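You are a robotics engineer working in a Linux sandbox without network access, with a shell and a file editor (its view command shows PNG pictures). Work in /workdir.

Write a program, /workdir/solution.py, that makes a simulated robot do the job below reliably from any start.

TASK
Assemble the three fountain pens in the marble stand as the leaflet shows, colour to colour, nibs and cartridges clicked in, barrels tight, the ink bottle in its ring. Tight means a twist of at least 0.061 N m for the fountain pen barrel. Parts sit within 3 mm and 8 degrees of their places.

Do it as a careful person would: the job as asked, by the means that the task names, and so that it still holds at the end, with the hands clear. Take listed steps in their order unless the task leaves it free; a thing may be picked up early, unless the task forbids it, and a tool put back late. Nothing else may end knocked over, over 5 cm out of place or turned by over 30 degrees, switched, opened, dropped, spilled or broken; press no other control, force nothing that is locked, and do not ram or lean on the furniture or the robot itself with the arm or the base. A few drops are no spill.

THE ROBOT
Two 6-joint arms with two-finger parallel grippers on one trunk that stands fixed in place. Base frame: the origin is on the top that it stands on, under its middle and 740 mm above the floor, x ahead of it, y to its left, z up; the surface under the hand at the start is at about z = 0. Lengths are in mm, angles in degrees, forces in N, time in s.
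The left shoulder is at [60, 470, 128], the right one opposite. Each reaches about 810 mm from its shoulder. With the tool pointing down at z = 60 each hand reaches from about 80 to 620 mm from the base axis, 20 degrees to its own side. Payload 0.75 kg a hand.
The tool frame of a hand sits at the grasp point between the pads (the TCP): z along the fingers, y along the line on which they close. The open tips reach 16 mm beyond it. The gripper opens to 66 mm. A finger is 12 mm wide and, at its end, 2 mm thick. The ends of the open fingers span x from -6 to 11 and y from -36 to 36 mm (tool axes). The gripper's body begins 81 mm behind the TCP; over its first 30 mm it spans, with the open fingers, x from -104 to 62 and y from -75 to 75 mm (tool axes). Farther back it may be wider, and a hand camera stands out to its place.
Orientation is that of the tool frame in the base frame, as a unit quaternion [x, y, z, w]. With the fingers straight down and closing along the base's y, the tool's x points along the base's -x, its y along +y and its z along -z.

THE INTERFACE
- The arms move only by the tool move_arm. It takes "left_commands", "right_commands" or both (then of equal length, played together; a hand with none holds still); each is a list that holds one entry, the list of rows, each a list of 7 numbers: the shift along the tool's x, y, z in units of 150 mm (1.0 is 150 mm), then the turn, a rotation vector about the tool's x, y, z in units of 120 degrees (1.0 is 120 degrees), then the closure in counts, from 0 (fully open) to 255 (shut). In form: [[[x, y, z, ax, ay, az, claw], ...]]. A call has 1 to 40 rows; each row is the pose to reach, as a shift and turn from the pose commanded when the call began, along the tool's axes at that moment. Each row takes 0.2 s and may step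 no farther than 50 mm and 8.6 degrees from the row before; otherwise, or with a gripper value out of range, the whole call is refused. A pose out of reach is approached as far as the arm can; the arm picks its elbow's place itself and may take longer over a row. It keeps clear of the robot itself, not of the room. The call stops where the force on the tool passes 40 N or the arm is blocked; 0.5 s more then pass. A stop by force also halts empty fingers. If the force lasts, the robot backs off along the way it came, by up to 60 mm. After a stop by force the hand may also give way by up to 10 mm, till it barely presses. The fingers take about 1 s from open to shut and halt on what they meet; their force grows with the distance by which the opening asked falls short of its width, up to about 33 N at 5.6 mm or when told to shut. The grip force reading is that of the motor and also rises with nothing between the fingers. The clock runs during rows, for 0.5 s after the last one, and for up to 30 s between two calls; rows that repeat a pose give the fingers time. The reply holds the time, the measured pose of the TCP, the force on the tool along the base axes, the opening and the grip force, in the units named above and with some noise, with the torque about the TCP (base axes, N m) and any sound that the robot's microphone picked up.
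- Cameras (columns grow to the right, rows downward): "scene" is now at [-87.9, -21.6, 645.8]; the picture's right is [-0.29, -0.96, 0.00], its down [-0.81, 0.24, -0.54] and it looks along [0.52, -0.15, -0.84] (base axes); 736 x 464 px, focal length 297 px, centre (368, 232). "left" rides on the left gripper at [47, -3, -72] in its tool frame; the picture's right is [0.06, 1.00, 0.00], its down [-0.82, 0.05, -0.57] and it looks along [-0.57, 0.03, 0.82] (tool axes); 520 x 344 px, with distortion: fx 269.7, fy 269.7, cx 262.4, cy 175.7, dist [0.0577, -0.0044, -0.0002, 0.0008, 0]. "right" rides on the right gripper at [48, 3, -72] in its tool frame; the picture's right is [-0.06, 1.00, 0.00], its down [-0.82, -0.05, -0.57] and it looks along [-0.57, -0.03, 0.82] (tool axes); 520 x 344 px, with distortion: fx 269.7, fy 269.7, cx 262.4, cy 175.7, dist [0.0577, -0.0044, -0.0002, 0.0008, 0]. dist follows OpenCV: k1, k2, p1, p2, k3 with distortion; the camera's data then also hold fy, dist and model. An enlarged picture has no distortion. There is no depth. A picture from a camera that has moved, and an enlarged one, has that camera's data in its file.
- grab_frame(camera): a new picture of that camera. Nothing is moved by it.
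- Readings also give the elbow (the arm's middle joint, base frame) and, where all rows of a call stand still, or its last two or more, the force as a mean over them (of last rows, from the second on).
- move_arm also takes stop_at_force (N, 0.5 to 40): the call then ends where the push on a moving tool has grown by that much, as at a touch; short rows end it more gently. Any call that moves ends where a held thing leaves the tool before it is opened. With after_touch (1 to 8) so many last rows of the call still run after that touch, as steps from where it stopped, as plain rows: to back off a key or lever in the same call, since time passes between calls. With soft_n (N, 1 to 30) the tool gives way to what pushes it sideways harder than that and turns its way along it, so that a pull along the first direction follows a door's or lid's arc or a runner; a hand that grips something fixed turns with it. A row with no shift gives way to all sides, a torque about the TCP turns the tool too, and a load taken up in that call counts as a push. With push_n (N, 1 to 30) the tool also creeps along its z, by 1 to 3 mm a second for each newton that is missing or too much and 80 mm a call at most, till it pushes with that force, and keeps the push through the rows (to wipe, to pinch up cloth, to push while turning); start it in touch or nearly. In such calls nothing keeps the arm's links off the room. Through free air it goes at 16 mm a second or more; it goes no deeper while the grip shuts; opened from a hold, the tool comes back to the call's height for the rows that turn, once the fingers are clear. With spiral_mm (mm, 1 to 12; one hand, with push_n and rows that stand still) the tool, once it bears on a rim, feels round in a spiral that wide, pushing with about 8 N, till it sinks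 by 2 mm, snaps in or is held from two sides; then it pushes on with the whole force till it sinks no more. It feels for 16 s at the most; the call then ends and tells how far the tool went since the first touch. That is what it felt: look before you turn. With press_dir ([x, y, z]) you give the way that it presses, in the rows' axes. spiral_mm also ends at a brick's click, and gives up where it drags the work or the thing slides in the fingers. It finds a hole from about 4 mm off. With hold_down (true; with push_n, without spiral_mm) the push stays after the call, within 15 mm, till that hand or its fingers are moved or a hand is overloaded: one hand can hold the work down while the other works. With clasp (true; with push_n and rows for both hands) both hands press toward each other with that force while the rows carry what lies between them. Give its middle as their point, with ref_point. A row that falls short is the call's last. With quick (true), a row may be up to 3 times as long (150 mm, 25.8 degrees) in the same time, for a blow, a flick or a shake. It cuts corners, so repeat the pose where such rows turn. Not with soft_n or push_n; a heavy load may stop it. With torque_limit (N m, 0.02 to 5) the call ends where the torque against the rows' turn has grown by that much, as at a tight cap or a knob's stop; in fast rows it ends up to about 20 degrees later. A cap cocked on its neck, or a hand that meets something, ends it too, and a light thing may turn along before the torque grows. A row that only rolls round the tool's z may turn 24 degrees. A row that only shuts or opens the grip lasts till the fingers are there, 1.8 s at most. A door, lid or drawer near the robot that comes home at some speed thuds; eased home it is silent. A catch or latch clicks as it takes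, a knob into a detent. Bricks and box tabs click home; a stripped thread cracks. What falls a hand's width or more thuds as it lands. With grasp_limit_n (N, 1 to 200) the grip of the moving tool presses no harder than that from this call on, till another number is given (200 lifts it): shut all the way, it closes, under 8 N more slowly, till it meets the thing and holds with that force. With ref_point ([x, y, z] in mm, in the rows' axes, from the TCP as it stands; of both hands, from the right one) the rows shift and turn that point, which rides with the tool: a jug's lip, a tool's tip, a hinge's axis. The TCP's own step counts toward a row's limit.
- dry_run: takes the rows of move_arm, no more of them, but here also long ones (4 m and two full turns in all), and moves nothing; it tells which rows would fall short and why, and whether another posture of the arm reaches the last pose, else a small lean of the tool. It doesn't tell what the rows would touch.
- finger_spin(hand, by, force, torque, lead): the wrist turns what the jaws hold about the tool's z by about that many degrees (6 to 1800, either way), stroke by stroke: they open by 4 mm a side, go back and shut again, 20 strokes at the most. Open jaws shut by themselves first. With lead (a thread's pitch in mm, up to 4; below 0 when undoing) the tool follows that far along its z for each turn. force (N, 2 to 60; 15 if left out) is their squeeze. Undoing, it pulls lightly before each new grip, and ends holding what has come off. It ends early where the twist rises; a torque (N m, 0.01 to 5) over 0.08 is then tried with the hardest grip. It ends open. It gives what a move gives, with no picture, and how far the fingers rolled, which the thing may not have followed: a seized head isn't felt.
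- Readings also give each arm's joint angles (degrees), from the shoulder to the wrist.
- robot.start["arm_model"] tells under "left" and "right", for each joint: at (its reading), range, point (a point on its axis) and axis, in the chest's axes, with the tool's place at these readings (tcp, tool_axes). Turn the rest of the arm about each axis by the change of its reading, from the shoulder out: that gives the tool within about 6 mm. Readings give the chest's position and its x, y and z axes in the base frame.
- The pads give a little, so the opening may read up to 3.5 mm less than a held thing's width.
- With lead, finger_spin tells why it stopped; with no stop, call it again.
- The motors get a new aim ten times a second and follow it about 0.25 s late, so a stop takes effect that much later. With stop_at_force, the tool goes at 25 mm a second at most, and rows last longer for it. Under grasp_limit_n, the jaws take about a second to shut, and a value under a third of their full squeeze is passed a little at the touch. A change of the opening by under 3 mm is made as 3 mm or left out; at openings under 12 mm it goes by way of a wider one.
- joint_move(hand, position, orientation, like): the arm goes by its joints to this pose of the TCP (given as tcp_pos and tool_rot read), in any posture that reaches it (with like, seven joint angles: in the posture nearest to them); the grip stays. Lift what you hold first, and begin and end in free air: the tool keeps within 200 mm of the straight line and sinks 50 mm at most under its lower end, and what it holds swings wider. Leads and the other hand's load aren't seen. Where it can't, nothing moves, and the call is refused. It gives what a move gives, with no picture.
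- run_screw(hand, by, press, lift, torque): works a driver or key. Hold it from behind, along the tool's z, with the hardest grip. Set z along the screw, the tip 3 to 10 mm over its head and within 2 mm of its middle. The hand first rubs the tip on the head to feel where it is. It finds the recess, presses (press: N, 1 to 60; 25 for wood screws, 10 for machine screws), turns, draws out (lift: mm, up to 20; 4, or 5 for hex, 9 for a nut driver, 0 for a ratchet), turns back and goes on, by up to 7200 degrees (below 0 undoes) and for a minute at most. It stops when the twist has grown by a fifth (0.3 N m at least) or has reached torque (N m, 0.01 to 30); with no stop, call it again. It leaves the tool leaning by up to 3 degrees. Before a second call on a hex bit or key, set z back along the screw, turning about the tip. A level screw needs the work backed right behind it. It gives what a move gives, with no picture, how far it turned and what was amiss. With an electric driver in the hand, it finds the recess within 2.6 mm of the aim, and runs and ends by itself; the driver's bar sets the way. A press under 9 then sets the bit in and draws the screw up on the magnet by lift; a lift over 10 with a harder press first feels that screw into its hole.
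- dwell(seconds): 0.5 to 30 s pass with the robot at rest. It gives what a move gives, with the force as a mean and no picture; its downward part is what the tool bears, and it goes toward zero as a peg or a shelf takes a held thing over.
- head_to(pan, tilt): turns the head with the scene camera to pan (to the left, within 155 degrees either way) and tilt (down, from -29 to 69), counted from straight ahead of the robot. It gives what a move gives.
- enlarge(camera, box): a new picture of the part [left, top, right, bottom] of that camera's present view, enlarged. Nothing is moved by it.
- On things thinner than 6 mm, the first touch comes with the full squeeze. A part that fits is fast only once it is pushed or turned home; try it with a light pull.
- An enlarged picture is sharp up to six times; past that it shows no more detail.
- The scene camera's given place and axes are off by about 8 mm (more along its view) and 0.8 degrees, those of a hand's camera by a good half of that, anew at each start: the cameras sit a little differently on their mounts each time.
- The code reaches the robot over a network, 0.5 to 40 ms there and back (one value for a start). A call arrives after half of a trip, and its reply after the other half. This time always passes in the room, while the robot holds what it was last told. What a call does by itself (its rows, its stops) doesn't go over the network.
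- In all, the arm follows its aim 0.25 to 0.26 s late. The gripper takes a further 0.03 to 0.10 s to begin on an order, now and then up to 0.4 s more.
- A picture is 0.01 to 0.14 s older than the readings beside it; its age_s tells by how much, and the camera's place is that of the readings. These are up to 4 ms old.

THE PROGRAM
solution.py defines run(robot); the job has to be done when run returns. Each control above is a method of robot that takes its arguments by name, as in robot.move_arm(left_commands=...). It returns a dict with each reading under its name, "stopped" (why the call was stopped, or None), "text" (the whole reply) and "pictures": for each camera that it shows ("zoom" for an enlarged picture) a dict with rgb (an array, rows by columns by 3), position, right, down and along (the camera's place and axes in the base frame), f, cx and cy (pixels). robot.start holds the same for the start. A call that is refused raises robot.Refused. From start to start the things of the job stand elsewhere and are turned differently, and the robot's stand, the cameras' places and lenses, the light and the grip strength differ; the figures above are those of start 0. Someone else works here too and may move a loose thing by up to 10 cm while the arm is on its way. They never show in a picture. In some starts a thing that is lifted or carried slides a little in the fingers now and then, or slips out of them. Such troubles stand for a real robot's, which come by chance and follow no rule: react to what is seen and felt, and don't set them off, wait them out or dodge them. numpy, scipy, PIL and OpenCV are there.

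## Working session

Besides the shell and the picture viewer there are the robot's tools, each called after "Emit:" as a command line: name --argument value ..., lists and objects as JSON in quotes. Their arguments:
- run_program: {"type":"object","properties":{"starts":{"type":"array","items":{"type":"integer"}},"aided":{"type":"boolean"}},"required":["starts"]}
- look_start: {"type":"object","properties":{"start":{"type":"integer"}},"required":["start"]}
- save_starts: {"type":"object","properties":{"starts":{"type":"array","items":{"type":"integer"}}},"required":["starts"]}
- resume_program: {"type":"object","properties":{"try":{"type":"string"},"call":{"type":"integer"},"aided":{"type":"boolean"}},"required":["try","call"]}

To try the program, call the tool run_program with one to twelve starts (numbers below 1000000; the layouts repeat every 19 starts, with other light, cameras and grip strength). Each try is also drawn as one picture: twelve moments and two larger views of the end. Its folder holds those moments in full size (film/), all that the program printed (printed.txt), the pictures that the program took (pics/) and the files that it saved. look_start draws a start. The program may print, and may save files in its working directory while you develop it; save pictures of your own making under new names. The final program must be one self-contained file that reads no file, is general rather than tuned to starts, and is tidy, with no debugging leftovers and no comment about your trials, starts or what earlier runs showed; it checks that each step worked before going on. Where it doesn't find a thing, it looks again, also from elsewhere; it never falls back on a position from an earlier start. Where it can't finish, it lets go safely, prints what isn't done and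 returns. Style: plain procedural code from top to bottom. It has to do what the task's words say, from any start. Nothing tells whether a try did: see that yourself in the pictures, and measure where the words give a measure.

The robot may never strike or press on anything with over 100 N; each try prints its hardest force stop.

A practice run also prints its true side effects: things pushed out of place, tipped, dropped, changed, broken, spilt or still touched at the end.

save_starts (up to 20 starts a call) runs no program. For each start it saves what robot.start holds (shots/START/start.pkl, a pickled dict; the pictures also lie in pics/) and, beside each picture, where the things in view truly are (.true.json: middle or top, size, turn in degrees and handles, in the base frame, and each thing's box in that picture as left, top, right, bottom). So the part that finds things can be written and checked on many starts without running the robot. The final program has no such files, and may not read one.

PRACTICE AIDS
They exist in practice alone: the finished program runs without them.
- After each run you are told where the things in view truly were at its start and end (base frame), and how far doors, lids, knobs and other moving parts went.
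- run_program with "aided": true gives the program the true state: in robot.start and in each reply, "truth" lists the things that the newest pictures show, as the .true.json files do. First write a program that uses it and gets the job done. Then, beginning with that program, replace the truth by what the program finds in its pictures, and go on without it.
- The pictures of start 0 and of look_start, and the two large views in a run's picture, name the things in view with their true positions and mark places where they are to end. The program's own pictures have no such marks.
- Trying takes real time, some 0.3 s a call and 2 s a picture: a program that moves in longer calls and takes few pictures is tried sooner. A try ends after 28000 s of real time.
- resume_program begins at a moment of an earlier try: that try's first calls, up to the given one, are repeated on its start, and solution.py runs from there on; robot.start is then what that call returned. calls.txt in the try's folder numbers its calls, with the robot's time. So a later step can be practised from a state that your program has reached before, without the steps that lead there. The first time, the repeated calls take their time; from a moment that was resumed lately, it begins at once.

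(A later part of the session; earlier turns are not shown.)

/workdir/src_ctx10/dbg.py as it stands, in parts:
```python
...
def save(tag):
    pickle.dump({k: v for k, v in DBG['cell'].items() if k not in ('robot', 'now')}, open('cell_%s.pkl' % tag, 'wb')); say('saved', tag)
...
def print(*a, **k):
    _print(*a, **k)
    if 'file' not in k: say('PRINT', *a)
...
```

View /workdir/tmp/ends051.png

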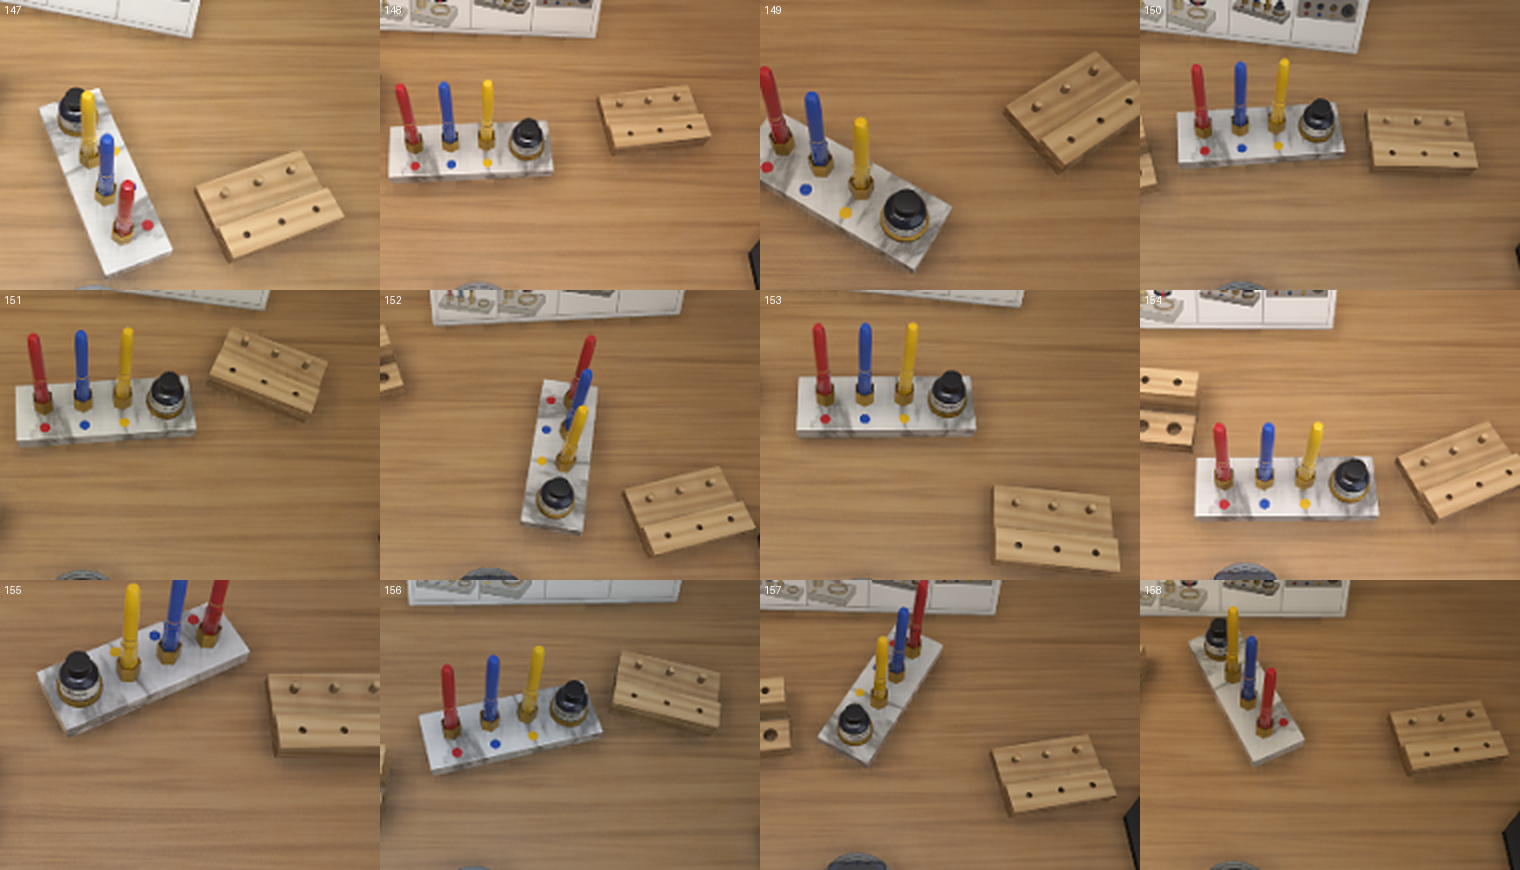

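View /workdir/tmp/bottle051.png

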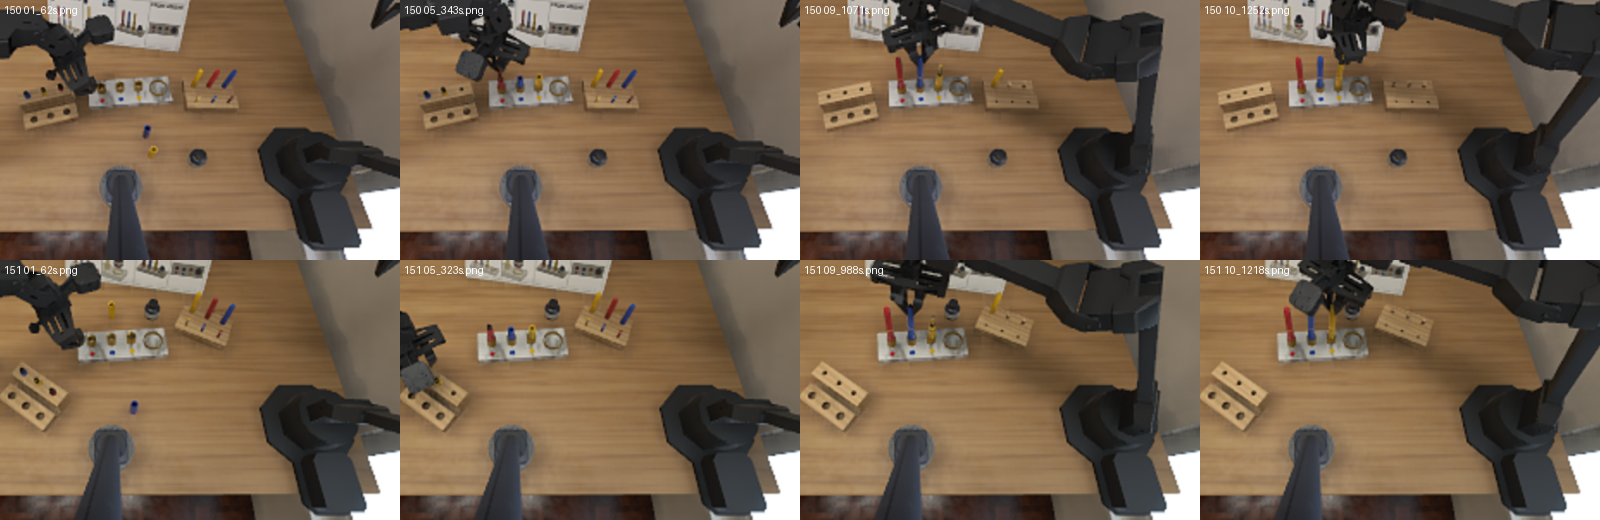

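```bash
cd /workdir && for s in 150 151; do ls runs/051_start$s/pics | grep png | tail -n 22 | tr '\n' ' '; echo; grep -n head_to runs/051_start$s/calls.txt; done
python3 - <<'E'
from PIL import Image, ImageDraw
import glob, json
W=Image.new('RGB',(2*736,2*464))
for r,s in enumerate((150,151)):
    fs=[f for f in sorted(glob.glob(f'/workdir/runs/051_start{s}/pics/*.png')) if Image.open(f).size==(736,464) and 'scene' not in f]
    print(s,[f.split('/')[-1] for f in fs])
    for c,g in enumerate((fs[:4],fs[-4:])):
        for i,f in enumerate(g):
            W.paste(Image.open(f).convert('RGB').resize((368,232)),(c*736+(i%2)*368,r*464+(i//2)*232))
        ImageDraw.Draw(W).text((c*736+4,r*464+4),f'{s} '+('first','last')[c]+' head picture',fill=(255,255,0))
W.save('/workdir/tmp/bottle051b.png')
E
```

```text
692_zoom.png 696_zoom.png 707_zoom.png 708_zoom.png 730_zoom.png 734_zoom.png 739_zoom.png 800_zoom.png 803_zoom.png 804_zoom.png 816_zoom.png 817_zoom.png 818_zoom.png 819_zoom.png 823_zoom.png 824_zoom.png 827_zoom.png 828_zoom.png 833_zoom.png 843_zoom.png 844_zoom.png 857_zoom.png 
5:5 8.6 s head_to
758:758 1357.0 s head_to
680_zoom.png 684_zoom.png 694_zoom.png 695_zoom.png 718_zoom.png 722_zoom.png 726_zoom.png 788_zoom.png 791_zoom.png 792_zoom.png 804_zoom.png 805_zoom.png 806_zoom.png 807_zoom.png 810_zoom.png 811_zoom.png 814_zoom.png 815_zoom.png 819_zoom.png 829_zoom.png 830_zoom.png 844_zoom.png 
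5:5 9.3 s head_to
745:745 1297.2 s head_to
150 ['007_zoom.png', '008_zoom.png', '009_zoom.png', '010_zoom.png', '816_zoom.png', '817_zoom.png', '818_zoom.png', '819_zoom.png']
151 ['007_zoom.png', '008_zoom.png', '009_zoom.png', '010_zoom.png', '804_zoom.png', '805_zoom.png', '806_zoom.png', '807_zoom.png']
```

View /workdir/tmp/bottle051b.png

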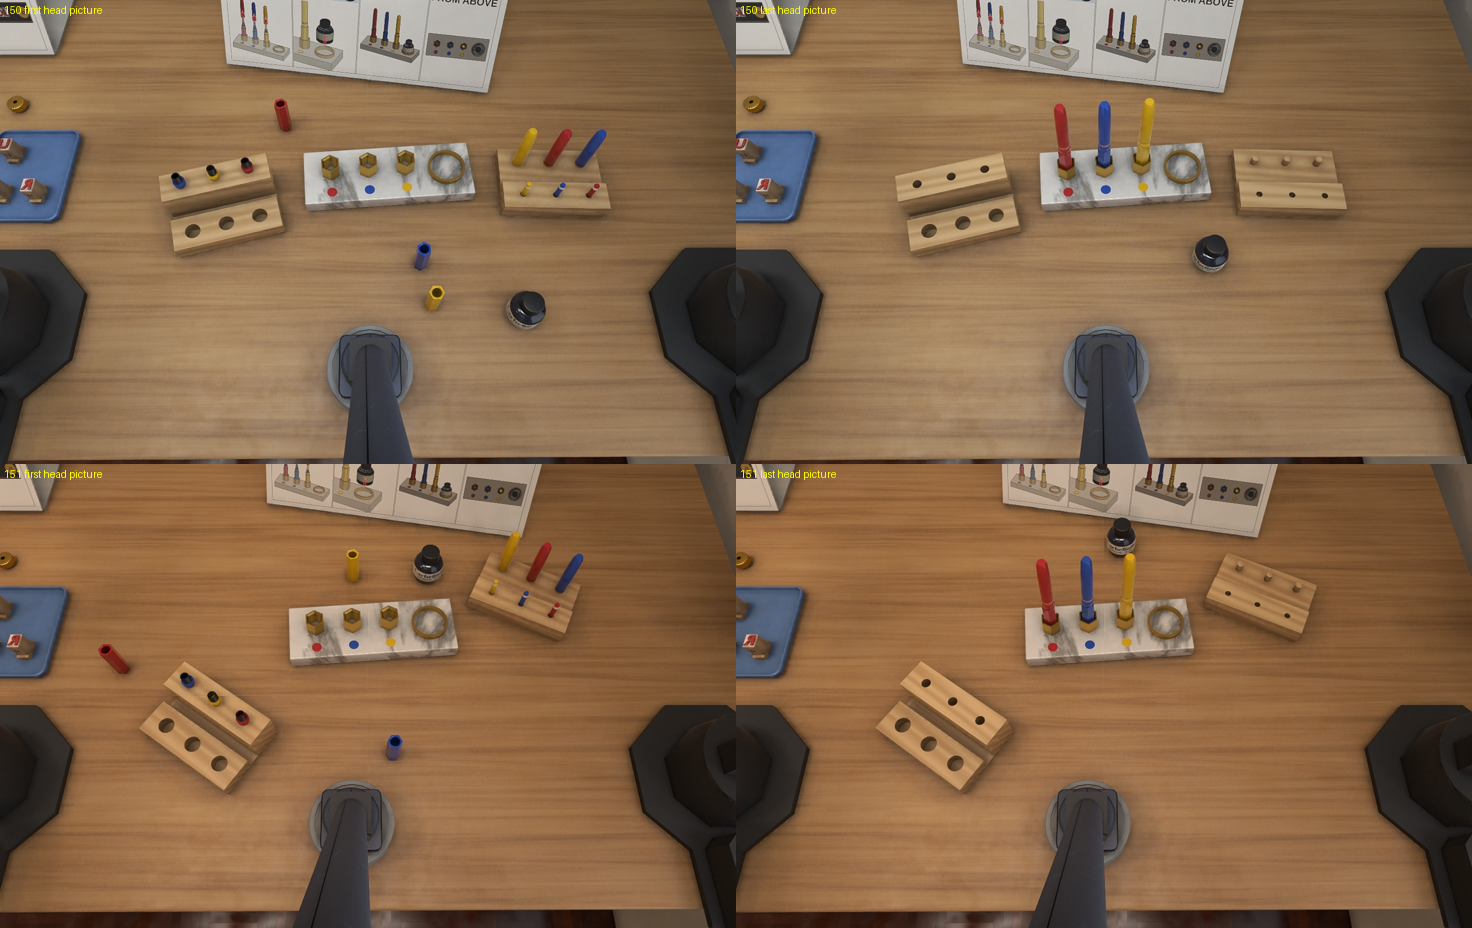

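Emit:
run_program --starts '[159,160,161,162,163,164,203,166,167,168,169,170]'

```text
start 159: the program ran to its end; ended at 1344 s after 774 calls; force stops 0; side effects: none; picture: runs/052_start159/film.png
truly, at the start (base frame, mm): marble pen stand middle [250.0, 0.0, 24.0], turned -100.0 degrees; fountain pen cap middle [361.0, 302.0, 29.0], turned -108.0 degrees; fountain pen cap middle [338.0, 5.0, 29.0], turned -27.0 degrees; fountain pen cap middle [349.0, 174.0, 29.0], turned -178.0 degrees; ink bottle middle [364.0, -107.0, 27.0], turned -169.0 degrees; nib section middle [254.0, 198.0, 44.0], turned 74.0 degrees; ink cartridge middle [241.0, -276.0, 37.0], turned 84.0 degrees; fountain pen barrel middle [302.0, -238.0, 57.0], turned 84.0 degrees; ink cartridge middle [245.0, -231.0, 37.0], turned 84.0 degrees; fountain pen barrel middle [297.0, -282.0, 57.0], turned 84.0 degrees; nib section middle [266.0, 241.0, 44.0], turned 74.0 degrees; ink cartridge middle [250.0, -187.0, 37.0], turned 84.0 degrees; fountain pen barrel middle [307.0, -193.0, 57.0], turned 84.0 degrees; cartridge holder middle [275.0, -235.0, 16.0], turned -96.0 degrees; fountain pen leaflet middle [586.0, 26.0, 133.0], turned -89.0 degrees; nib holder middle [237.0, 249.0, 27.0], turned -106.0 degrees
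truly, at the end (base frame, mm): marble pen stand middle [250.0, 0.0, 24.0], turned -100.0 degrees; fountain pen cap middle [269.0, 78.0, 53.0], turned 135.0 degrees; fountain pen cap middle [260.0, 26.0, 53.0], turned -104.0 degrees; fountain pen cap middle [252.0, -25.0, 53.0], turned 75.0 degrees; ink bottle middle [236.0, -80.0, 51.0], turned -163.0 degrees; fountain pen barrel middle [269.0, 78.0, 131.0], turned 115.0 degrees; fountain pen barrel middle [260.0, 27.0, 131.0], turned 33.0 degrees; fountain pen barrel middle [252.0, -25.0, 131.0], turned 9.0 degrees; letter block middle [247.0, 515.0, 21.0], turned -90.0 degrees; letter block middle [247.0, 565.0, 21.0], turned -90.0 degrees; letter block middle [313.0, 565.0, 21.0], turned -90.0 degrees; blue type tray middle [280.0, 540.0, 6.0], turned -90.0 degrees; nib holder middle [237.0, 249.0, 27.0], turned -106.0 degrees; thumb nut middle [405.0, 590.0, 7.0], turned 90.0 degrees; cartridge holder middle [275.0, -235.0, 16.0], turned -96.0 degrees; header stamp block middle [265.0, 770.0, 32.0], turned -90.0 degrees
The three pens and the bottle are in the stand.

start 160: the program ran to its end; ended at 1415 s after 792 calls; force stops 0; side effects: none; picture: runs/052_start160/film.png
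truly, at the start (base frame, mm): marble pen stand middle [200.0, 41.0, 24.0], turned -175.0 degrees; fountain pen cap middle [156.0, -115.0, 29.0], turned 96.0 degrees; fountain pen cap middle [330.0, 142.0, 29.0], turned 47.0 degrees; fountain pen cap middle [254.0, -96.0, 29.0], turned 135.0 degrees; ink bottle middle [384.0, -103.0, 27.0], turned 16.0 degrees; nib section middle [257.0, 152.0, 44.0], turned 99.0 degrees; ink cartridge middle [328.0, -289.0, 37.0], turned 125.0 degrees; fountain pen barrel middle [348.0, -220.0, 57.0], turned 125.0 degrees; nib section middle [243.0, 241.0, 44.0], turned 99.0 degrees; fountain pen barrel middle [374.0, -257.0, 57.0], turned 125.0 degrees; nib section middle [250.0, 196.0, 44.0], turned 99.0 degrees; ink cartridge middle [276.0, -216.0, 37.0], turned 125.0 degrees; fountain pen barrel middle [322.0, -183.0, 57.0], turned 125.0 degrees; nib holder middle [221.0, 192.0, 27.0], turned -81.0 degrees; cartridge holder middle [326.0, -235.0, 16.0], turned -55.0 degrees; fountain pen leaflet middle [592.0, 3.0, 133.0], turned -81.0 degrees
truly, at the end (base frame, mm): marble pen stand middle [200.0, 41.0, 24.0], turned -175.0 degrees; fountain pen cap middle [228.0, 38.0, 53.0], turned -117.0 degrees; fountain pen cap middle [176.0, 33.0, 53.0], turned -55.0 degrees; ink bottle middle [118.0, 34.0, 51.0], turned 20.0 degrees; nib section middle [280.0, 42.0, 72.0], turned -81.0 degrees; fountain pen barrel middle [280.0, 42.0, 131.0], turned 66.0 degrees; fountain pen barrel middle [228.0, 38.0, 131.0], turned 143.0 degrees; nib section middle [176.0, 33.0, 72.0], turned -77.0 degrees; ink cartridge middle [176.0, 33.0, 111.0], turned -49.0 degrees; fountain pen barrel middle [176.0, 33.0, 131.0], turned -6.0 degrees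; letter block middle [247.0, 465.0, 21.0], turned -90.0 degrees; letter block middle [247.0, 515.0, 21.0], turned -90.0 degrees; letter block middle [313.0, 515.0, 21.0], turned -90.0 degrees; blue type tray middle [280.0, 490.0, 6.0], turned -90.0 degrees; thumb nut middle [405.0, 540.0, 7.0], turned 90.0 degrees; header stamp block middle [265.0, 720.0, 32.0], turned -90.0 degrees
The three pens and the bottle are in the stand.

start 161: the program ran to its end; ended at 1429 s after 851 calls; force stops 0; side effects: none; picture: runs/052_start161/film.png
truly, at the start (base frame, mm): marble pen stand middle [308.0, -1.0, 24.0], turned -179.0 degrees; fountain pen cap middle [416.0, 278.0, 29.0], turned 144.0 degrees; fountain pen cap middle [394.0, -100.0, 29.0], turned -80.0 degrees; fountain pen cap middle [366.0, 73.0, 29.0], turned -4.0 degrees; ink bottle middle [129.0, -71.0, 27.0], turned 171.0 degrees; nib section middle [189.0, 159.0, 44.0], turned 110.0 degrees; ink cartridge middle [282.0, -235.0, 37.0], turned 106.0 degrees; fountain pen barrel middle [324.0, -177.0, 57.0], turned 106.0 degrees; nib section middle [159.0, 243.0, 44.0], turned 110.0 degrees; ink cartridge middle [269.0, -192.0, 37.0], turned 106.0 degrees; fountain pen barrel middle [336.0, -220.0, 57.0], turned 106.0 degrees; nib section middle [174.0, 201.0, 44.0], turned 110.0 degrees; ink cartridge middle [257.0, -149.0, 37.0], turned 106.0 degrees; fountain pen barrel middle [312.0, -133.0, 57.0], turned 106.0 degrees; cartridge holder middle [298.0, -184.0, 16.0], turned -74.0 degrees; nib holder middle [146.0, 191.0, 27.0], turned -70.0 degrees
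truly, at the end (base frame, mm): marble pen stand middle [308.0, -1.0, 24.0], turned -179.0 degrees; fountain pen cap middle [388.0, -5.0, 53.0], turned -3.0 degrees; fountain pen cap middle [284.0, -7.0, 53.0], turned 177.0 degrees; ink bottle middle [225.0, -2.0, 51.0], turned 38.0 degrees; fountain pen barrel middle [388.0, -5.0, 131.0], turned 70.0 degrees; ink cartridge middle [336.0, -6.0, 111.0], turned -59.0 degrees; fountain pen barrel middle [336.0, -6.0, 131.0], turned 119.0 degrees; ink cartridge middle [284.0, -7.0, 111.0], turned -77.0 degrees; fountain pen barrel middle [284.0, -7.0, 131.0], turned -47.0 degrees; letter block middle [247.0, 465.0, 21.0], turned -90.0 degrees; letter block middle [247.0, 515.0, 21.0], turned -90.0 degrees; letter block middle [313.0, 515.0, 21.0], turned -90.0 degrees; blue type tray middle [280.0, 490.0, 6.0], turned -90.0 degrees; thumb nut middle [405.0, 540.0, 7.0], turned 90.0 degrees; header stamp block middle [265.0, 720.0, 32.0], turned -90.0 degrees; nib holder middle [146.0, 191.0, 27.0], turned -70.0 degrees
The three pens and the bottle are in the stand.

start 162: the program ran to its end; ended at 1372 s after 809 calls; force stops 0; side effects: none; picture: runs/052_start162/film.png
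truly, at the start (base frame, mm): marble pen stand middle [310.0, -4.0, 24.0], turned -2.0 degrees; fountain pen cap middle [347.0, 164.0, 29.0], turned 56.0 degrees; fountain pen cap middle [176.0, -79.0, 29.0], turned -22.0 degrees; fountain pen cap middle [251.0, -132.0, 29.0], turned 53.0 degrees; ink bottle middle [311.0, -398.0, 27.0], turned 84.0 degrees; nib section middle [227.0, 165.0, 44.0], turned 76.0 degrees; ink cartridge middle [332.0, -214.0, 37.0], turned 76.0 degrees; fountain pen barrel middle [398.0, -184.0, 57.0], turned 76.0 degrees; nib section middle [249.0, 252.0, 44.0], turned 76.0 degrees; ink cartridge middle [343.0, -170.0, 37.0], turned 76.0 degrees; fountain pen barrel middle [387.0, -228.0, 57.0], turned 76.0 degrees; nib section middle [238.0, 209.0, 44.0], turned 76.0 degrees; ink cartridge middle [353.0, -127.0, 37.0], turned 76.0 degrees; fountain pen barrel middle [409.0, -140.0, 57.0], turned 76.0 degrees; cartridge holder middle [372.0, -178.0, 16.0], turned -104.0 degrees; nib holder middle [209.0, 216.0, 27.0], turned -104.0 degrees
truly, at the end (base frame, mm): marble pen stand middle [310.0, -4.0, 24.0], turned -2.0 degrees; fountain pen cap middle [230.0, 5.0, 53.0], turned 113.0 degrees; fountain pen cap middle [334.0, 1.0, 53.0], turned -7.0 degrees; ink bottle middle [391.0, -7.0, 51.0], turned -85.0 degrees; ink cartridge middle [230.0, 5.0, 111.0], turned 128.0 degrees; fountain pen barrel middle [230.0, 5.0, 131.0], turned -36.0 degrees; ink cartridge middle [282.0, 3.0, 111.0], turned 70.0 degrees; fountain pen barrel middle [282.0, 3.0, 131.0], turned -20.0 degrees; ink cartridge middle [334.0, 1.0, 111.0], turned 70.0 degrees; fountain pen barrel middle [334.0, 1.0, 131.0], turned 100.0 degrees; letter block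 middle [247.0, 465.0, 21.0], turned -90.0 degrees; letter block middle [247.0, 515.0, 21.0], turned -90.0 degrees; letter block middle [313.0, 515.0, 21.0], turned -90.0 degrees; blue type tray middle [280.0, 490.0, 6.0], turned -90.0 degrees; thumb nut middle [405.0, 540.0, 7.0], turned 90.0 degrees; header stamp block middle [265.0, 720.0, 32.0], turned -90.0 degrees
The three pens and the bottle are in the stand.

start 163: the program ran to its end; ended at 1388 s after 800 calls; force stops 0; side effects: none; picture: runs/052_start163/film.png
truly, at the start (base frame, mm): marble pen stand middle [256.0, -27.0, 24.0], turned 174.0 degrees; fountain pen cap middle [220.0, -150.0, 29.0], turned -180.0 degrees; fountain pen cap middle [65.0, 97.0, 29.0], turned -160.0 degrees; fountain pen cap middle [368.0, -133.0, 29.0], turned -156.0 degrees; ink bottle middle [366.0, 149.0, 27.0], turned 146.0 degrees; nib section middle [245.0, 92.0, 44.0], turned 70.0 degrees; ink cartridge middle [206.0, -400.0, 37.0], turned 80.0 degrees; fountain pen barrel middle [270.0, -365.0, 57.0], turned 80.0 degrees; nib section middle [275.0, 177.0, 44.0], turned 70.0 degrees; ink cartridge middle [214.0, -355.0, 37.0], turned 80.0 degrees; fountain pen barrel middle [262.0, -409.0, 57.0], turned 80.0 degrees; nib section middle [260.0, 135.0, 44.0], turned 70.0 degrees; ink cartridge middle [221.0, -311.0, 37.0], turned 80.0 degrees; fountain pen barrel middle [278.0, -321.0, 57.0], turned 80.0 degrees; thumb nut middle [405.0, 490.0, 7.0], turned 90.0 degrees; letter block middle [313.0, 465.0, 21.0], turned -90.0 degrees
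truly, at the end (base frame, mm): marble pen stand middle [256.0, -27.0, 24.0], turned 174.0 degrees; fountain pen cap middle [231.0, -30.0, 53.0], turned -7.0 degrees; ink bottle middle [174.0, -18.0, 51.0], turned -70.0 degrees; fountain pen barrel middle [335.0, -41.0, 131.0], turned -123.0 degrees; fountain pen barrel middle [283.0, -36.0, 131.0], turned -126.0 degrees; fountain pen barrel middle [231.0, -30.0, 131.0], turned -99.0 degrees; letter block middle [247.0, 465.0, 21.0], turned -90.0 degrees; letter block middle [247.0, 415.0, 21.0], turned -90.0 degrees; letter block middle [313.0, 465.0, 21.0], turned -90.0 degrees; blue type tray middle [280.0, 440.0, 6.0], turned -90.0 degrees; cartridge holder middle [243.0, -360.0, 16.0], turned -100.0 degrees; thumb nut middle [405.0, 490.0, 7.0], turned 90.0 degrees; header stamp block middle [265.0, 670.0, 32.0], turned -90.0 degrees; clamp frame middle [370.0, 670.0, 18.0], turned -90.0 degrees; frame rest middle [370.0, 670.0, 7.0], turned -90.0 degrees; nib holder middle [232.0, 145.0, 27.0], turned -110.0 degrees
bottle: the bottle is not where it was
The three pens and the bottle are in the stand.

start 164: the program ran to its end; ended at 1349 s after 810 calls; force stops 0; side effects: none; picture: runs/052_start164/film.png
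truly, at the start (base frame, mm): marble pen stand middle [286.0, -131.0, 24.0], turned 0.0 degrees; fountain pen cap middle [417.0, 45.0, 29.0], turned -170.0 degrees; fountain pen cap middle [362.0, 246.0, 29.0], turned -23.0 degrees; fountain pen cap middle [302.0, -25.0, 29.0], turned -165.0 degrees; ink bottle middle [334.0, 78.0, 27.0], turned -155.0 degrees; nib section middle [231.0, 67.0, 44.0], turned 88.0 degrees; ink cartridge middle [124.0, -306.0, 37.0], turned 60.0 degrees; fountain pen barrel middle [196.0, -295.0, 57.0], turned 60.0 degrees; nib section middle [235.0, 156.0, 44.0], turned 88.0 degrees; ink cartridge middle [146.0, -267.0, 37.0], turned 60.0 degrees; fountain pen barrel middle [173.0, -334.0, 57.0], turned 60.0 degrees; nib section middle [233.0, 112.0, 44.0], turned 88.0 degrees; ink cartridge middle [169.0, -228.0, 37.0], turned 60.0 degrees; fountain pen barrel middle [218.0, -256.0, 57.0], turned 60.0 degrees; letter block middle [313.0, 515.0, 21.0], turned -90.0 degrees; thumb nut middle [405.0, 540.0, 7.0], turned 90.0 degrees
truly, at the end (base frame, mm): marble pen stand middle [286.0, -131.0, 24.0], turned 0.0 degrees; fountain pen cap middle [206.0, -125.0, 53.0], turned 178.0 degrees; fountain pen cap middle [258.0, -125.0, 53.0], turned -124.0 degrees; fountain pen cap middle [310.0, -125.0, 53.0], turned -180.0 degrees; ink bottle middle [368.0, -131.0, 51.0], turned -49.0 degrees; fountain pen barrel middle [206.0, -125.0, 131.0], turned 104.0 degrees; fountain pen barrel middle [258.0, -125.0, 131.0], turned -38.0 degrees; fountain pen barrel middle [310.0, -125.0, 131.0], turned 62.0 degrees; letter block middle [247.0, 465.0, 21.0], turned -90.0 degrees; letter block middle [247.0, 515.0, 21.0], turned -90.0 degrees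; letter block middle [313.0, 515.0, 21.0], turned -90.0 degrees; blue type tray middle [280.0, 490.0, 6.0], turned -90.0 degrees; thumb nut middle [405.0, 540.0, 7.0], turned 90.0 degrees; cartridge holder middle [172.0, -282.0, 16.0], turned -120.0 degrees; header stamp block middle [265.0, 720.0, 32.0], turned -90.0 degrees; clamp frame middle [370.0, 720.0, 18.0], turned -90.0 degrees
The three pens and the bottle are in the stand.

start 203: the program ran to its end; ended at 1477 s after 835 calls; force stops 0; side effects: none; picture: runs/052_start203/film.png
truly, at the start (base frame, mm): marble pen stand middle [28.0, -204.0, 24.0], turned -81.0 degrees; fountain pen cap middle [505.0, 180.0, 29.0], turned 24.0 degrees; fountain pen cap middle [281.0, -127.0, 29.0], turned -62.0 degrees; fountain pen cap middle [255.0, 25.0, 29.0], turned -19.0 degrees; ink bottle middle [269.0, -39.0, 27.0], turned 45.0 degrees; nib section middle [267.0, 175.0, 44.0], turned 77.0 degrees; ink cartridge middle [269.0, -318.0, 37.0], turned 103.0 degrees; fountain pen barrel middle [314.0, -261.0, 57.0], turned 103.0 degrees; nib section middle [287.0, 263.0, 44.0], turned 77.0 degrees; ink cartridge middle [258.0, -274.0, 37.0], turned 103.0 degrees; fountain pen barrel middle [324.0, -305.0, 57.0], turned 103.0 degrees; nib section middle [277.0, 219.0, 44.0], turned 77.0 degrees; ink cartridge middle [248.0, -230.0, 37.0], turned 103.0 degrees; fountain pen barrel middle [303.0, -217.0, 57.0], turned 103.0 degrees; letter block middle [313.0, 515.0, 21.0], turned -90.0 degrees; thumb nut middle [405.0, 540.0, 7.0], turned 90.0 degrees
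truly, at the end (base frame, mm): marble pen stand middle [28.0, -204.0, 24.0], turned -81.0 degrees; fountain pen cap middle [21.0, -124.0, 53.0], turned -86.0 degrees; fountain pen cap middle [29.0, -176.0, 53.0], turned -83.0 degrees; fountain pen cap middle [38.0, -227.0, 53.0], turned 39.0 degrees; ink bottle middle [41.0, -286.0, 51.0], turned -141.0 degrees; fountain pen barrel middle [21.0, -124.0, 131.0], turned 78.0 degrees; fountain pen barrel middle [29.0, -176.0, 131.0], turned 81.0 degrees; fountain pen barrel middle [38.0, -227.0, 131.0], turned 68.0 degrees; letter block middle [247.0, 465.0, 21.0], turned -90.0 degrees; letter block middle [247.0, 515.0, 21.0], turned -90.0 degrees; letter block middle [313.0, 515.0, 21.0], turned -90.0 degrees; blue type tray middle [280.0, 490.0, 6.0], turned -90.0 degrees; thumb nut middle [405.0, 540.0, 7.0], turned 90.0 degrees; cartridge holder middle [286.0, -269.0, 16.0], turned -77.0 degrees; nib holder middle [248.0, 226.0, 27.0], turned -103.0 degrees; header stamp block middle [265.0, 720.0, 32.0], turned -90.0 degrees
The three pens and the bottle are in the stand.

start 166: the program ran to its end; ended at 1330 s after 780 calls; force stops 0; side effects: none; picture: runs/052_start166/film.png
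truly, at the start (base frame, mm): marble pen stand middle [190.0, -10.0, 24.0], turned 21.0 degrees; fountain pen cap middle [172.0, 265.0, 29.0], turned -178.0 degrees; fountain pen cap middle [306.0, 356.0, 29.0], turned 78.0 degrees; fountain pen cap middle [112.0, 165.0, 29.0], turned -62.0 degrees; ink bottle middle [365.0, -297.0, 27.0], turned 157.0 degrees; nib section middle [327.0, 159.0, 44.0], turned 77.0 degrees; ink cartridge middle [143.0, -260.0, 37.0], turned 110.0 degrees; fountain pen barrel middle [181.0, -198.0, 57.0], turned 110.0 degrees; nib section middle [348.0, 246.0, 44.0], turned 77.0 degrees; ink cartridge middle [127.0, -218.0, 37.0], turned 110.0 degrees; fountain pen barrel middle [196.0, -240.0, 57.0], turned 110.0 degrees; nib section middle [338.0, 203.0, 44.0], turned 77.0 degrees; ink cartridge middle [112.0, -176.0, 37.0], turned 110.0 degrees; fountain pen barrel middle [165.0, -156.0, 57.0], turned 110.0 degrees; letter block middle [313.0, 565.0, 21.0], turned -90.0 degrees; thumb nut middle [405.0, 590.0, 7.0], turned 90.0 degrees
truly, at the end (base frame, mm): marble pen stand middle [190.0, -10.0, 24.0], turned 21.0 degrees; fountain pen cap middle [113.0, -33.0, 53.0], turned 136.0 degrees; fountain pen cap middle [162.0, -14.0, 53.0], turned 77.0 degrees; fountain pen cap middle [210.0, 4.0, 53.0], turned -44.0 degrees; ink bottle middle [267.0, 20.0, 51.0], turned -122.0 degrees; fountain pen barrel middle [113.0, -33.0, 131.0], turned 65.0 degrees; fountain pen barrel middle [162.0, -14.0, 131.0], turned 128.0 degrees; fountain pen barrel middle [210.0, 4.0, 131.0], turned -39.0 degrees; letter block middle [247.0, 515.0, 21.0], turned -90.0 degrees; letter block middle [247.0, 565.0, 21.0], turned -90.0 degrees;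 letter block middle [313.0, 565.0, 21.0], turned -90.0 degrees; blue type tray middle [280.0, 540.0, 6.0], turned -90.0 degrees; thumb nut middle [405.0, 590.0, 7.0], turned 90.0 degrees; nib holder middle [309.0, 208.0, 27.0], turned -104.0 degrees; cartridge holder middle [155.0, -208.0, 16.0], turned -70.0 degrees; header stamp block middle [265.0, 770.0, 32.0], turned -90.0 degrees
The three pens and the bottle are in the stand.

start 167: the program ran to its end; ended at 1396 s after 803 calls; force stops 0; side effects: none; picture: runs/052_start167/film.png
truly, at the start (base frame, mm): marble pen stand middle [251.0, 15.0, 24.0], turned -87.0 degrees; fountain pen cap middle [186.0, 258.0, 29.0], turned 16.0 degrees; fountain pen cap middle [362.0, 346.0, 29.0], turned -79.0 degrees; fountain pen cap middle [337.0, 119.0, 29.0], turned 76.0 degrees; ink bottle middle [379.0, 40.0, 27.0], turned 33.0 degrees; nib section middle [375.0, 190.0, 44.0], turned 91.0 degrees; fountain pen barrel middle [338.0, -255.0, 57.0], turned 98.0 degrees; nib section middle [373.0, 280.0, 44.0], turned 91.0 degrees; fountain pen barrel middle [344.0, -299.0, 57.0], turned 98.0 degrees; nib section middle [374.0, 235.0, 44.0], turned 91.0 degrees; fountain pen barrel middle [332.0, -210.0, 57.0], turned 98.0 degrees; fountain pen leaflet middle [580.0, 15.0, 133.0], turned -92.0 degrees; nib holder middle [344.0, 234.0, 27.0], turned -89.0 degrees; cartridge holder middle [311.0, -259.0, 16.0], turned -82.0 degrees
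truly, at the end (base frame, mm): marble pen stand middle [251.0, 15.0, 24.0], turned -87.0 degrees; fountain pen cap middle [252.0, 95.0, 53.0], turned -92.0 degrees; fountain pen cap middle [255.0, 44.0, 53.0], turned -152.0 degrees; fountain pen cap middle [259.0, -8.0, 53.0], turned -32.0 degrees; ink bottle middle [256.0, -66.0, 51.0], turned 37.0 degrees; nib section middle [252.0, 95.0, 72.0], turned 29.0 degrees; fountain pen barrel middle [252.0, 95.0, 131.0], turned 126.0 degrees; fountain pen barrel middle [255.0, 44.0, 131.0], turned 129.0 degrees; nib section middle [259.0, -8.0, 72.0], turned 30.0 degrees; fountain pen barrel middle [259.0, -8.0, 131.0], turned -58.0 degrees; letter block middle [247.0, 515.0, 21.0], turned -90.0 degrees; letter block middle [247.0, 565.0, 21.0], turned -90.0 degrees; letter block middle [313.0, 565.0, 21.0], turned -90.0 degrees; blue type tray middle [280.0, 540.0, 6.0], turned -90.0 degrees; thumb nut middle [405.0, 590.0, 7.0], turned 90.0 degrees; cartridge holder middle [310.0, -261.0, 16.0], turned -82.0 degrees
The three pens and the bottle are in the stand.

start 168: the program ran to its end; ended at 1370 s after 778 calls; force stops 0; side effects: none; picture: runs/052_start168/film.png
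truly, at the start (base frame, mm): marble pen stand middle [181.0, 20.0, 24.0], turned -122.0 degrees; fountain pen cap middle [81.0, 253.0, 29.0], turned -112.0 degrees; fountain pen cap middle [307.0, 45.0, 29.0], turned 143.0 degrees; fountain pen cap middle [391.0, 144.0, 29.0], turned -38.0 degrees; ink bottle middle [396.0, -117.0, 27.0], turned 42.0 degrees; nib section middle [277.0, 236.0, 44.0], turned 95.0 degrees; ink cartridge middle [284.0, -314.0, 37.0], turned 124.0 degrees; fountain pen barrel middle [306.0, -245.0, 57.0], turned 124.0 degrees; nib section middle [270.0, 326.0, 44.0], turned 95.0 degrees; ink cartridge middle [258.0, -277.0, 37.0], turned 124.0 degrees; fountain pen barrel middle [331.0, -282.0, 57.0], turned 124.0 degrees; nib section middle [274.0, 281.0, 44.0], turned 95.0 degrees; ink cartridge middle [233.0, -240.0, 37.0], turned 124.0 degrees; fountain pen barrel middle [280.0, -208.0, 57.0], turned 124.0 degrees; cartridge holder middle [283.0, -260.0, 16.0], turned -56.0 degrees; fountain pen leaflet middle [594.0, 17.0, 133.0], turned -98.0 degrees
truly, at the end (base frame, mm): marble pen stand middle [181.0, 20.0, 24.0], turned -122.0 degrees; fountain pen cap middle [228.0, 84.0, 53.0], turned 173.0 degrees; fountain pen cap middle [201.0, 40.0, 53.0], turned 54.0 degrees; fountain pen cap middle [173.0, -4.0, 53.0], turned 176.0 degrees; ink bottle middle [138.0, -49.0, 51.0], turned 101.0 degrees; nib section middle [228.0, 84.0, 72.0], turned 75.0 degrees; fountain pen barrel middle [228.0, 84.0, 131.0], turned 54.0 degrees; fountain pen barrel middle [201.0, 40.0, 131.0], turned 150.0 degrees; fountain pen barrel middle [173.0, -4.0, 131.0], turned 61.0 degrees; letter block middle [247.0, 515.0, 21.0], turned -90.0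 degrees; letter block middle [247.0, 565.0, 21.0], turned -90.0 degrees; letter block middle [313.0, 565.0, 21.0], turned -90.0 degrees; blue type tray middle [280.0, 540.0, 6.0], turned -90.0 degrees; nib holder middle [244.0, 279.0, 27.0], turned -85.0 degrees; thumb nut middle [405.0, 590.0, 7.0], turned 90.0 degrees; cartridge holder middle [283.0, -261.0, 16.0], turned -56.0 degrees
The three pens and the bottle are in the stand.

start 169: the program ran to its end; ended at 1357 s after 780 calls; force stops 0; side effects: none; picture: runs/052_start169/film.png
truly, at the start (base frame, mm): marble pen stand middle [273.0, -28.0, 24.0], turned -86.0 degrees; fountain pen cap middle [366.0, 125.0, 29.0], turned -40.0 degrees; fountain pen cap middle [142.0, -68.0, 29.0], turned 151.0 degrees; fountain pen cap middle [85.0, -81.0, 29.0], turned 59.0 degrees; ink bottle middle [75.0, -197.0, 27.0], turned -33.0 degrees; nib section middle [259.0, 162.0, 44.0], turned 105.0 degrees; fountain pen barrel middle [291.0, -259.0, 57.0], turned 89.0 degrees; nib section middle [236.0, 249.0, 44.0], turned 105.0 degrees; fountain pen barrel middle [290.0, -304.0, 57.0], turned 89.0 degrees; nib section middle [248.0, 205.0, 44.0], turned 105.0 degrees; fountain pen barrel middle [292.0, -214.0, 57.0], turned 89.0 degrees; letter block middle [313.0, 515.0, 21.0], turned -90.0 degrees; thumb nut middle [405.0, 540.0, 7.0], turned 90.0 degrees; blue type tray middle [280.0, 490.0, 6.0], turned -90.0 degrees; letter block middle [247.0, 465.0, 21.0], turned -90.0 degrees; letter block middle [247.0, 515.0, 21.0], turned -90.0 degrees
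truly, at the end (base frame, mm): marble pen stand middle [273.0, -28.0, 24.0], turned -86.0 degrees; fountain pen cap middle [273.0, 53.0, 53.0], turned -148.0 degrees; fountain pen cap middle [276.0, 1.0, 53.0], turned 90.0 degrees; fountain pen cap middle [280.0, -51.0, 53.0], turned 30.0 degrees; ink bottle middle [279.0, -109.0, 51.0], turned 62.0 degrees; fountain pen barrel middle [273.0, 53.0, 131.0], turned 75.0 degrees; fountain pen barrel middle [276.0, 1.0, 131.0], turned -2.0 degrees; fountain pen barrel middle [280.0, -51.0, 131.0], turned 59.0 degrees; letter block middle [247.0, 465.0, 21.0], turned -90.0 degrees; letter block middle [247.0, 515.0, 21.0], turned -90.0 degrees; letter block middle [313.0, 515.0, 21.0], turned -90.0 degrees; blue type tray middle [280.0, 490.0, 6.0], turned -90.0 degrees; thumb nut middle [405.0, 540.0, 7.0], turned 90.0 degrees; cartridge holder middle [263.0, -259.0, 16.0], turned -91.0 degrees; nib holder middle [219.0, 198.0, 27.0], turned -75.0 degrees; header stamp block middle [265.0, 720.0, 32.0], turned -90.0 degrees
The three pens and the bottle are in the stand.

start 170: the program ran to its end; ended at 1295 s after 766 calls; force stops 0; side effects: none; picture: runs/052_start170/film.png
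truly, at the start (base frame, mm): marble pen stand middle [275.0, -27.0, 24.0], turned -86.0 degrees; fountain pen cap middle [220.0, 325.0, 29.0], turned -63.0 degrees; fountain pen cap middle [94.0, -52.0, 29.0], turned 180.0 degrees; fountain pen cap middle [378.0, 2.0, 29.0], turned -44.0 degrees; ink bottle middle [388.0, -113.0, 27.0], turned 1.0 degrees; nib section middle [123.0, 135.0, 44.0], turned 56.0 degrees; ink cartridge middle [294.0, -284.0, 37.0], turned 65.0 degrees; fountain pen barrel middle [365.0, -267.0, 57.0], turned 65.0 degrees; nib section middle [173.0, 209.0, 44.0], turned 56.0 degrees; ink cartridge middle [313.0, -243.0, 37.0], turned 65.0 degrees; fountain pen barrel middle [346.0, -308.0, 57.0], turned 65.0 degrees; nib section middle [148.0, 172.0, 44.0], turned 56.0 degrees; ink cartridge middle [333.0, -202.0, 37.0], turned 65.0 degrees; fountain pen barrel middle [384.0, -227.0, 57.0], turned 65.0 degrees; nib holder middle [123.0, 189.0, 27.0], turned -124.0 degrees; cartridge holder middle [340.0, -256.0, 16.0], turned -115.0 degrees
truly, at the end (base frame, mm): marble pen stand middle [275.0, -27.0, 24.0], turned -86.0 degrees; fountain pen cap middle [275.0, 54.0, 53.0], turned -151.0 degrees; fountain pen cap middle [279.0, 2.0, 53.0], turned 89.0 degrees; fountain pen cap middle [283.0, -50.0, 53.0], turned -90.0 degrees; ink bottle middle [283.0, -108.0, 51.0], turned 7.0 degrees; fountain pen barrel middle [275.0, 54.0, 131.0], turned 65.0 degrees; ink cartridge middle [279.0, 2.0, 111.0], turned 20.0 degrees; fountain pen barrel middle [279.0, 2.0, 131.0], turned -26.0 degrees; ink cartridge middle [283.0, -50.0, 111.0], turned 36.0 degrees; fountain pen barrel middle [283.0, -50.0, 131.0], turned 36.0 degrees; letter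 block middle [247.0, 465.0, 21.0], turned -90.0 degrees; letter block middle [247.0, 515.0, 21.0], turned -90.0 degrees; letter block middle [313.0, 515.0, 21.0], turned -90.0 degrees; blue type tray middle [280.0, 490.0, 6.0], turned -90.0 degrees; thumb nut middle [405.0, 540.0, 7.0], turned 90.0 degrees; cartridge holder middle [340.0, -256.0, 16.0], turned -115.0 degrees
The three pens and the bottle are in the stand.
```

```bash
cd /workdir && cat > tmp/chk.py <<'E'
import numpy as np
D={159:((250,0,-100),[(269,78),(260,27),(252,-25)],(236,-80)),
160:((200,41,-175),[(280,42),(228,38),(176,33)],(118,34)),
161:((308,-1,-179),[(388,-5),(336,-6),(284,-7)],(225,-2)),
162:((310,-4,-2),[(230,5),(282,3),(334,1)],(391,-7)),
163:((256,-27,174),[(335,-41),(283,-36),(231,-30)],(174,-18)),
164:((286,-131,0),[(206,-125),(258,-125),(310,-125)],(368,-131)),
203:((28,-204,-81),[(21,-124),(29,-176),(38,-227)],(41,-286)),
166:((190,-10,21),[(113,-33),(162,-14),(210,4)],(267,20)),
167:((251,15,-87),[(252,95),(255,44),(259,-8)],(256,-66)),
168:((181,20,-122),[(228,84),(201,40),(173,-4)],(138,-49)),
169:((273,-28,-86),[(273,53),(276,1),(280,-51)],(279,-109)),
170:((275,-27,-86),[(275,54),(279,2),(283,-50)],(283,-108))}
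S=np.array([(-80.2,5.87),(-28.2,5.87),(23.8,5.87),(81.9,0)])
for k,((x,y,a),p,b) in D.items():
    a=np.radians(a);R=np.array([[np.cos(a),-np.sin(a)],[np.sin(a),np.cos(a)]])
    print(k,np.round(np.linalg.norm(S@R.T+(x,y)-np.array(p+[b]),axis=1),1))
E
python3 tmp/chk.py
python3 - <<'E'
from PIL import Image, ImageDraw
import glob
W=Image.new('RGB',(4*400,4*300))
for i,s in enumerate([159,160,161,162,163,164,203,166,167,168,169,170]):
    f=sorted(glob.glob(f'/workdir/runs/052_start{s}/film/11_*'))[0]
    c=Image.open(f).convert('RGB').crop((240,95,480,275)).resize((400,300),Image.LANCZOS)
    ImageDraw.Draw(c).text((4,4),str(s),fill=(255,255,255))
    W.paste(c,((i%4)*400,(i//4)*300))
fs=[f for f in sorted(glob.glob('/workdir/runs/052_start163/pics/*.png')) if Image.open(f).size==(736,464) and 'scene' not in f]
for c,g in enumerate((fs[:4],fs[-4:])):
    for i,f in enumerate(g):
        W.paste(Image.open(f).convert('RGB').resize((238,150)),(c*500+(i%2)*238,900+(i//2)*150))
W.save('/workdir/tmp/ends052.png')
E
md5sum solution.py runs/052_start170/solution.py runs/051_start147/solution.py; cat runs/05[12]_*/printed.txt | sort | uniq -c
```

```text
159 [0.7 0.7 0.6 0.7]
160 [0.4 0.7 0.8 0.4]
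161 [0.6 0.5 0.4 1.2]
162 [0.3 0.2 0.  0.9]
163 [0.3 0.5 0.8 0.7]
164 [0.2 0.2 0.2 0.1]
203 [0.3 0.9 0.6 1.1]
166 [0.3 0.8 0.1 0.8]
167 [0.8 0.7 1.  1.1]
168 [1.  0.8 0.8 0.6]
169 [0.6 1.  0.6 0.8]
170 [0.6 0.5 0.6 2.4]
a81974e5d5ae6f7d047a4b323ad49c68  solution.py
a81974e5d5ae6f7d047a4b323ad49c68  runs/052_start170/solution.py
a81974e5d5ae6f7d047a4b323ad49c68  runs/051_start147/solution.py
     24 The three pens and the bottle are in the stand.
      3 bottle: the bottle is not where it was
```

View /workdir/tmp/ends052.png

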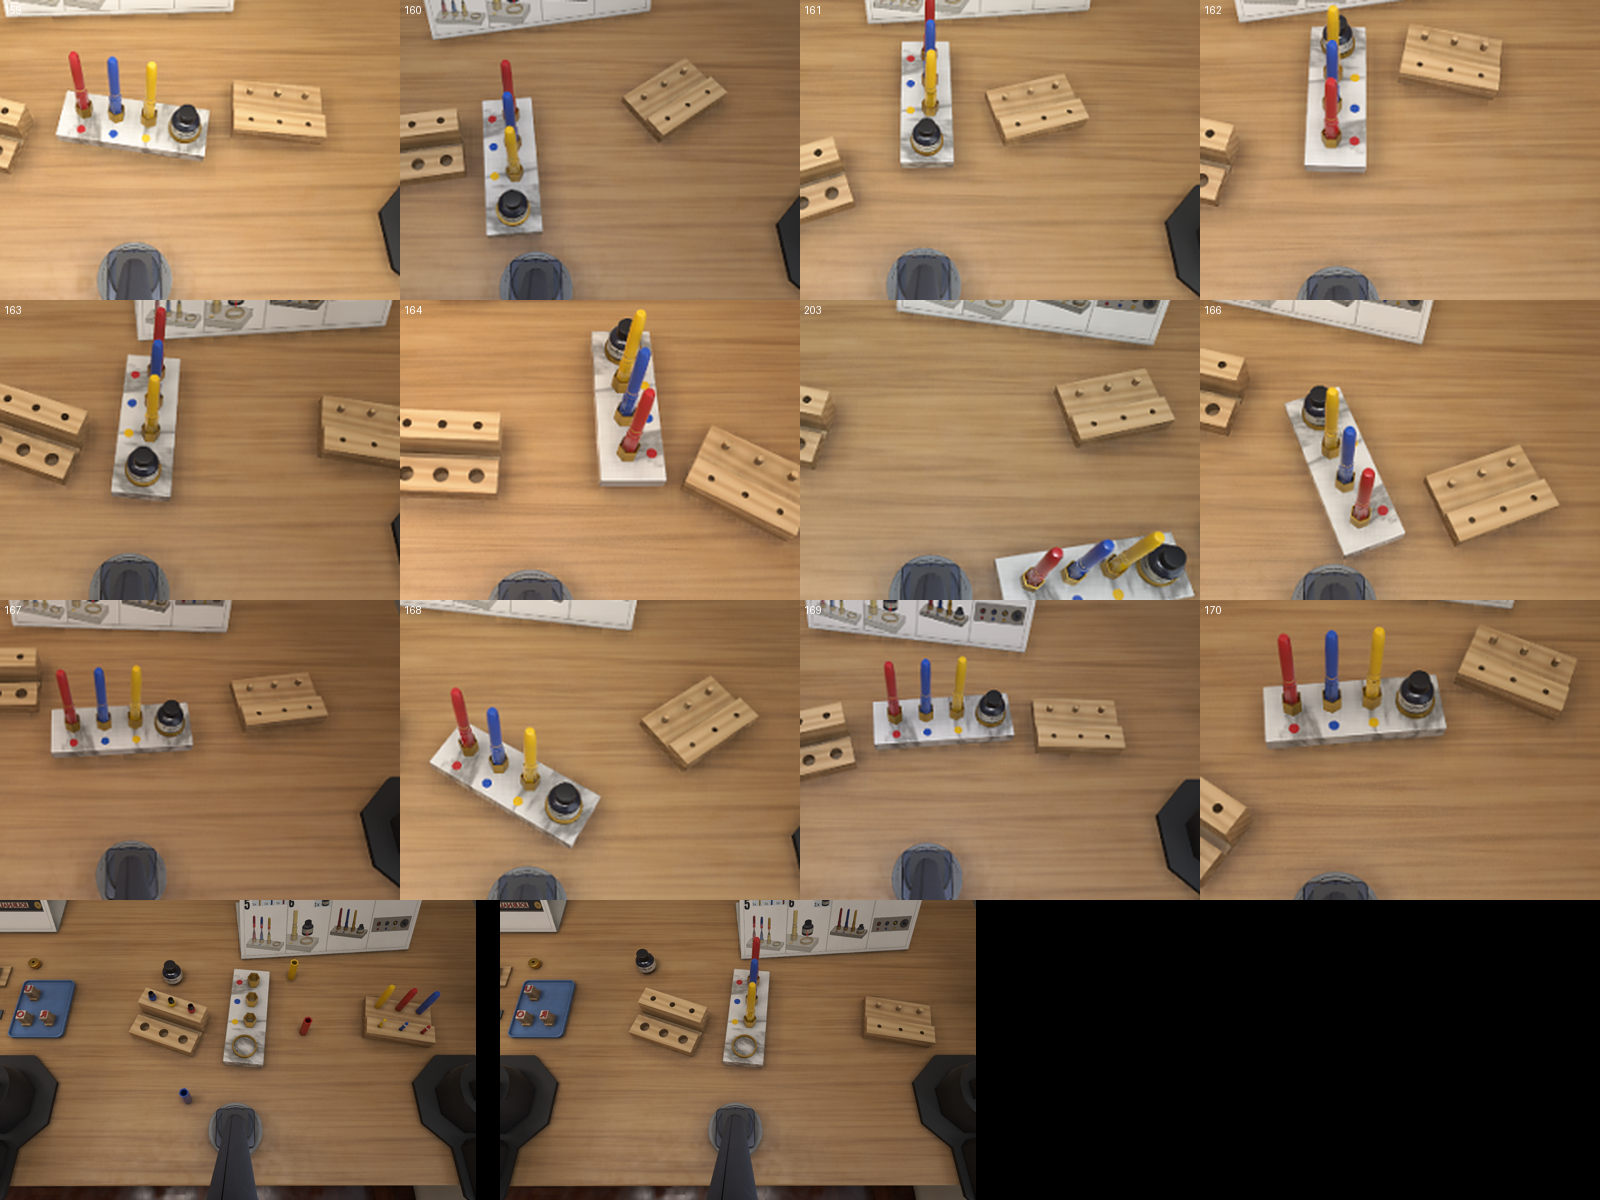

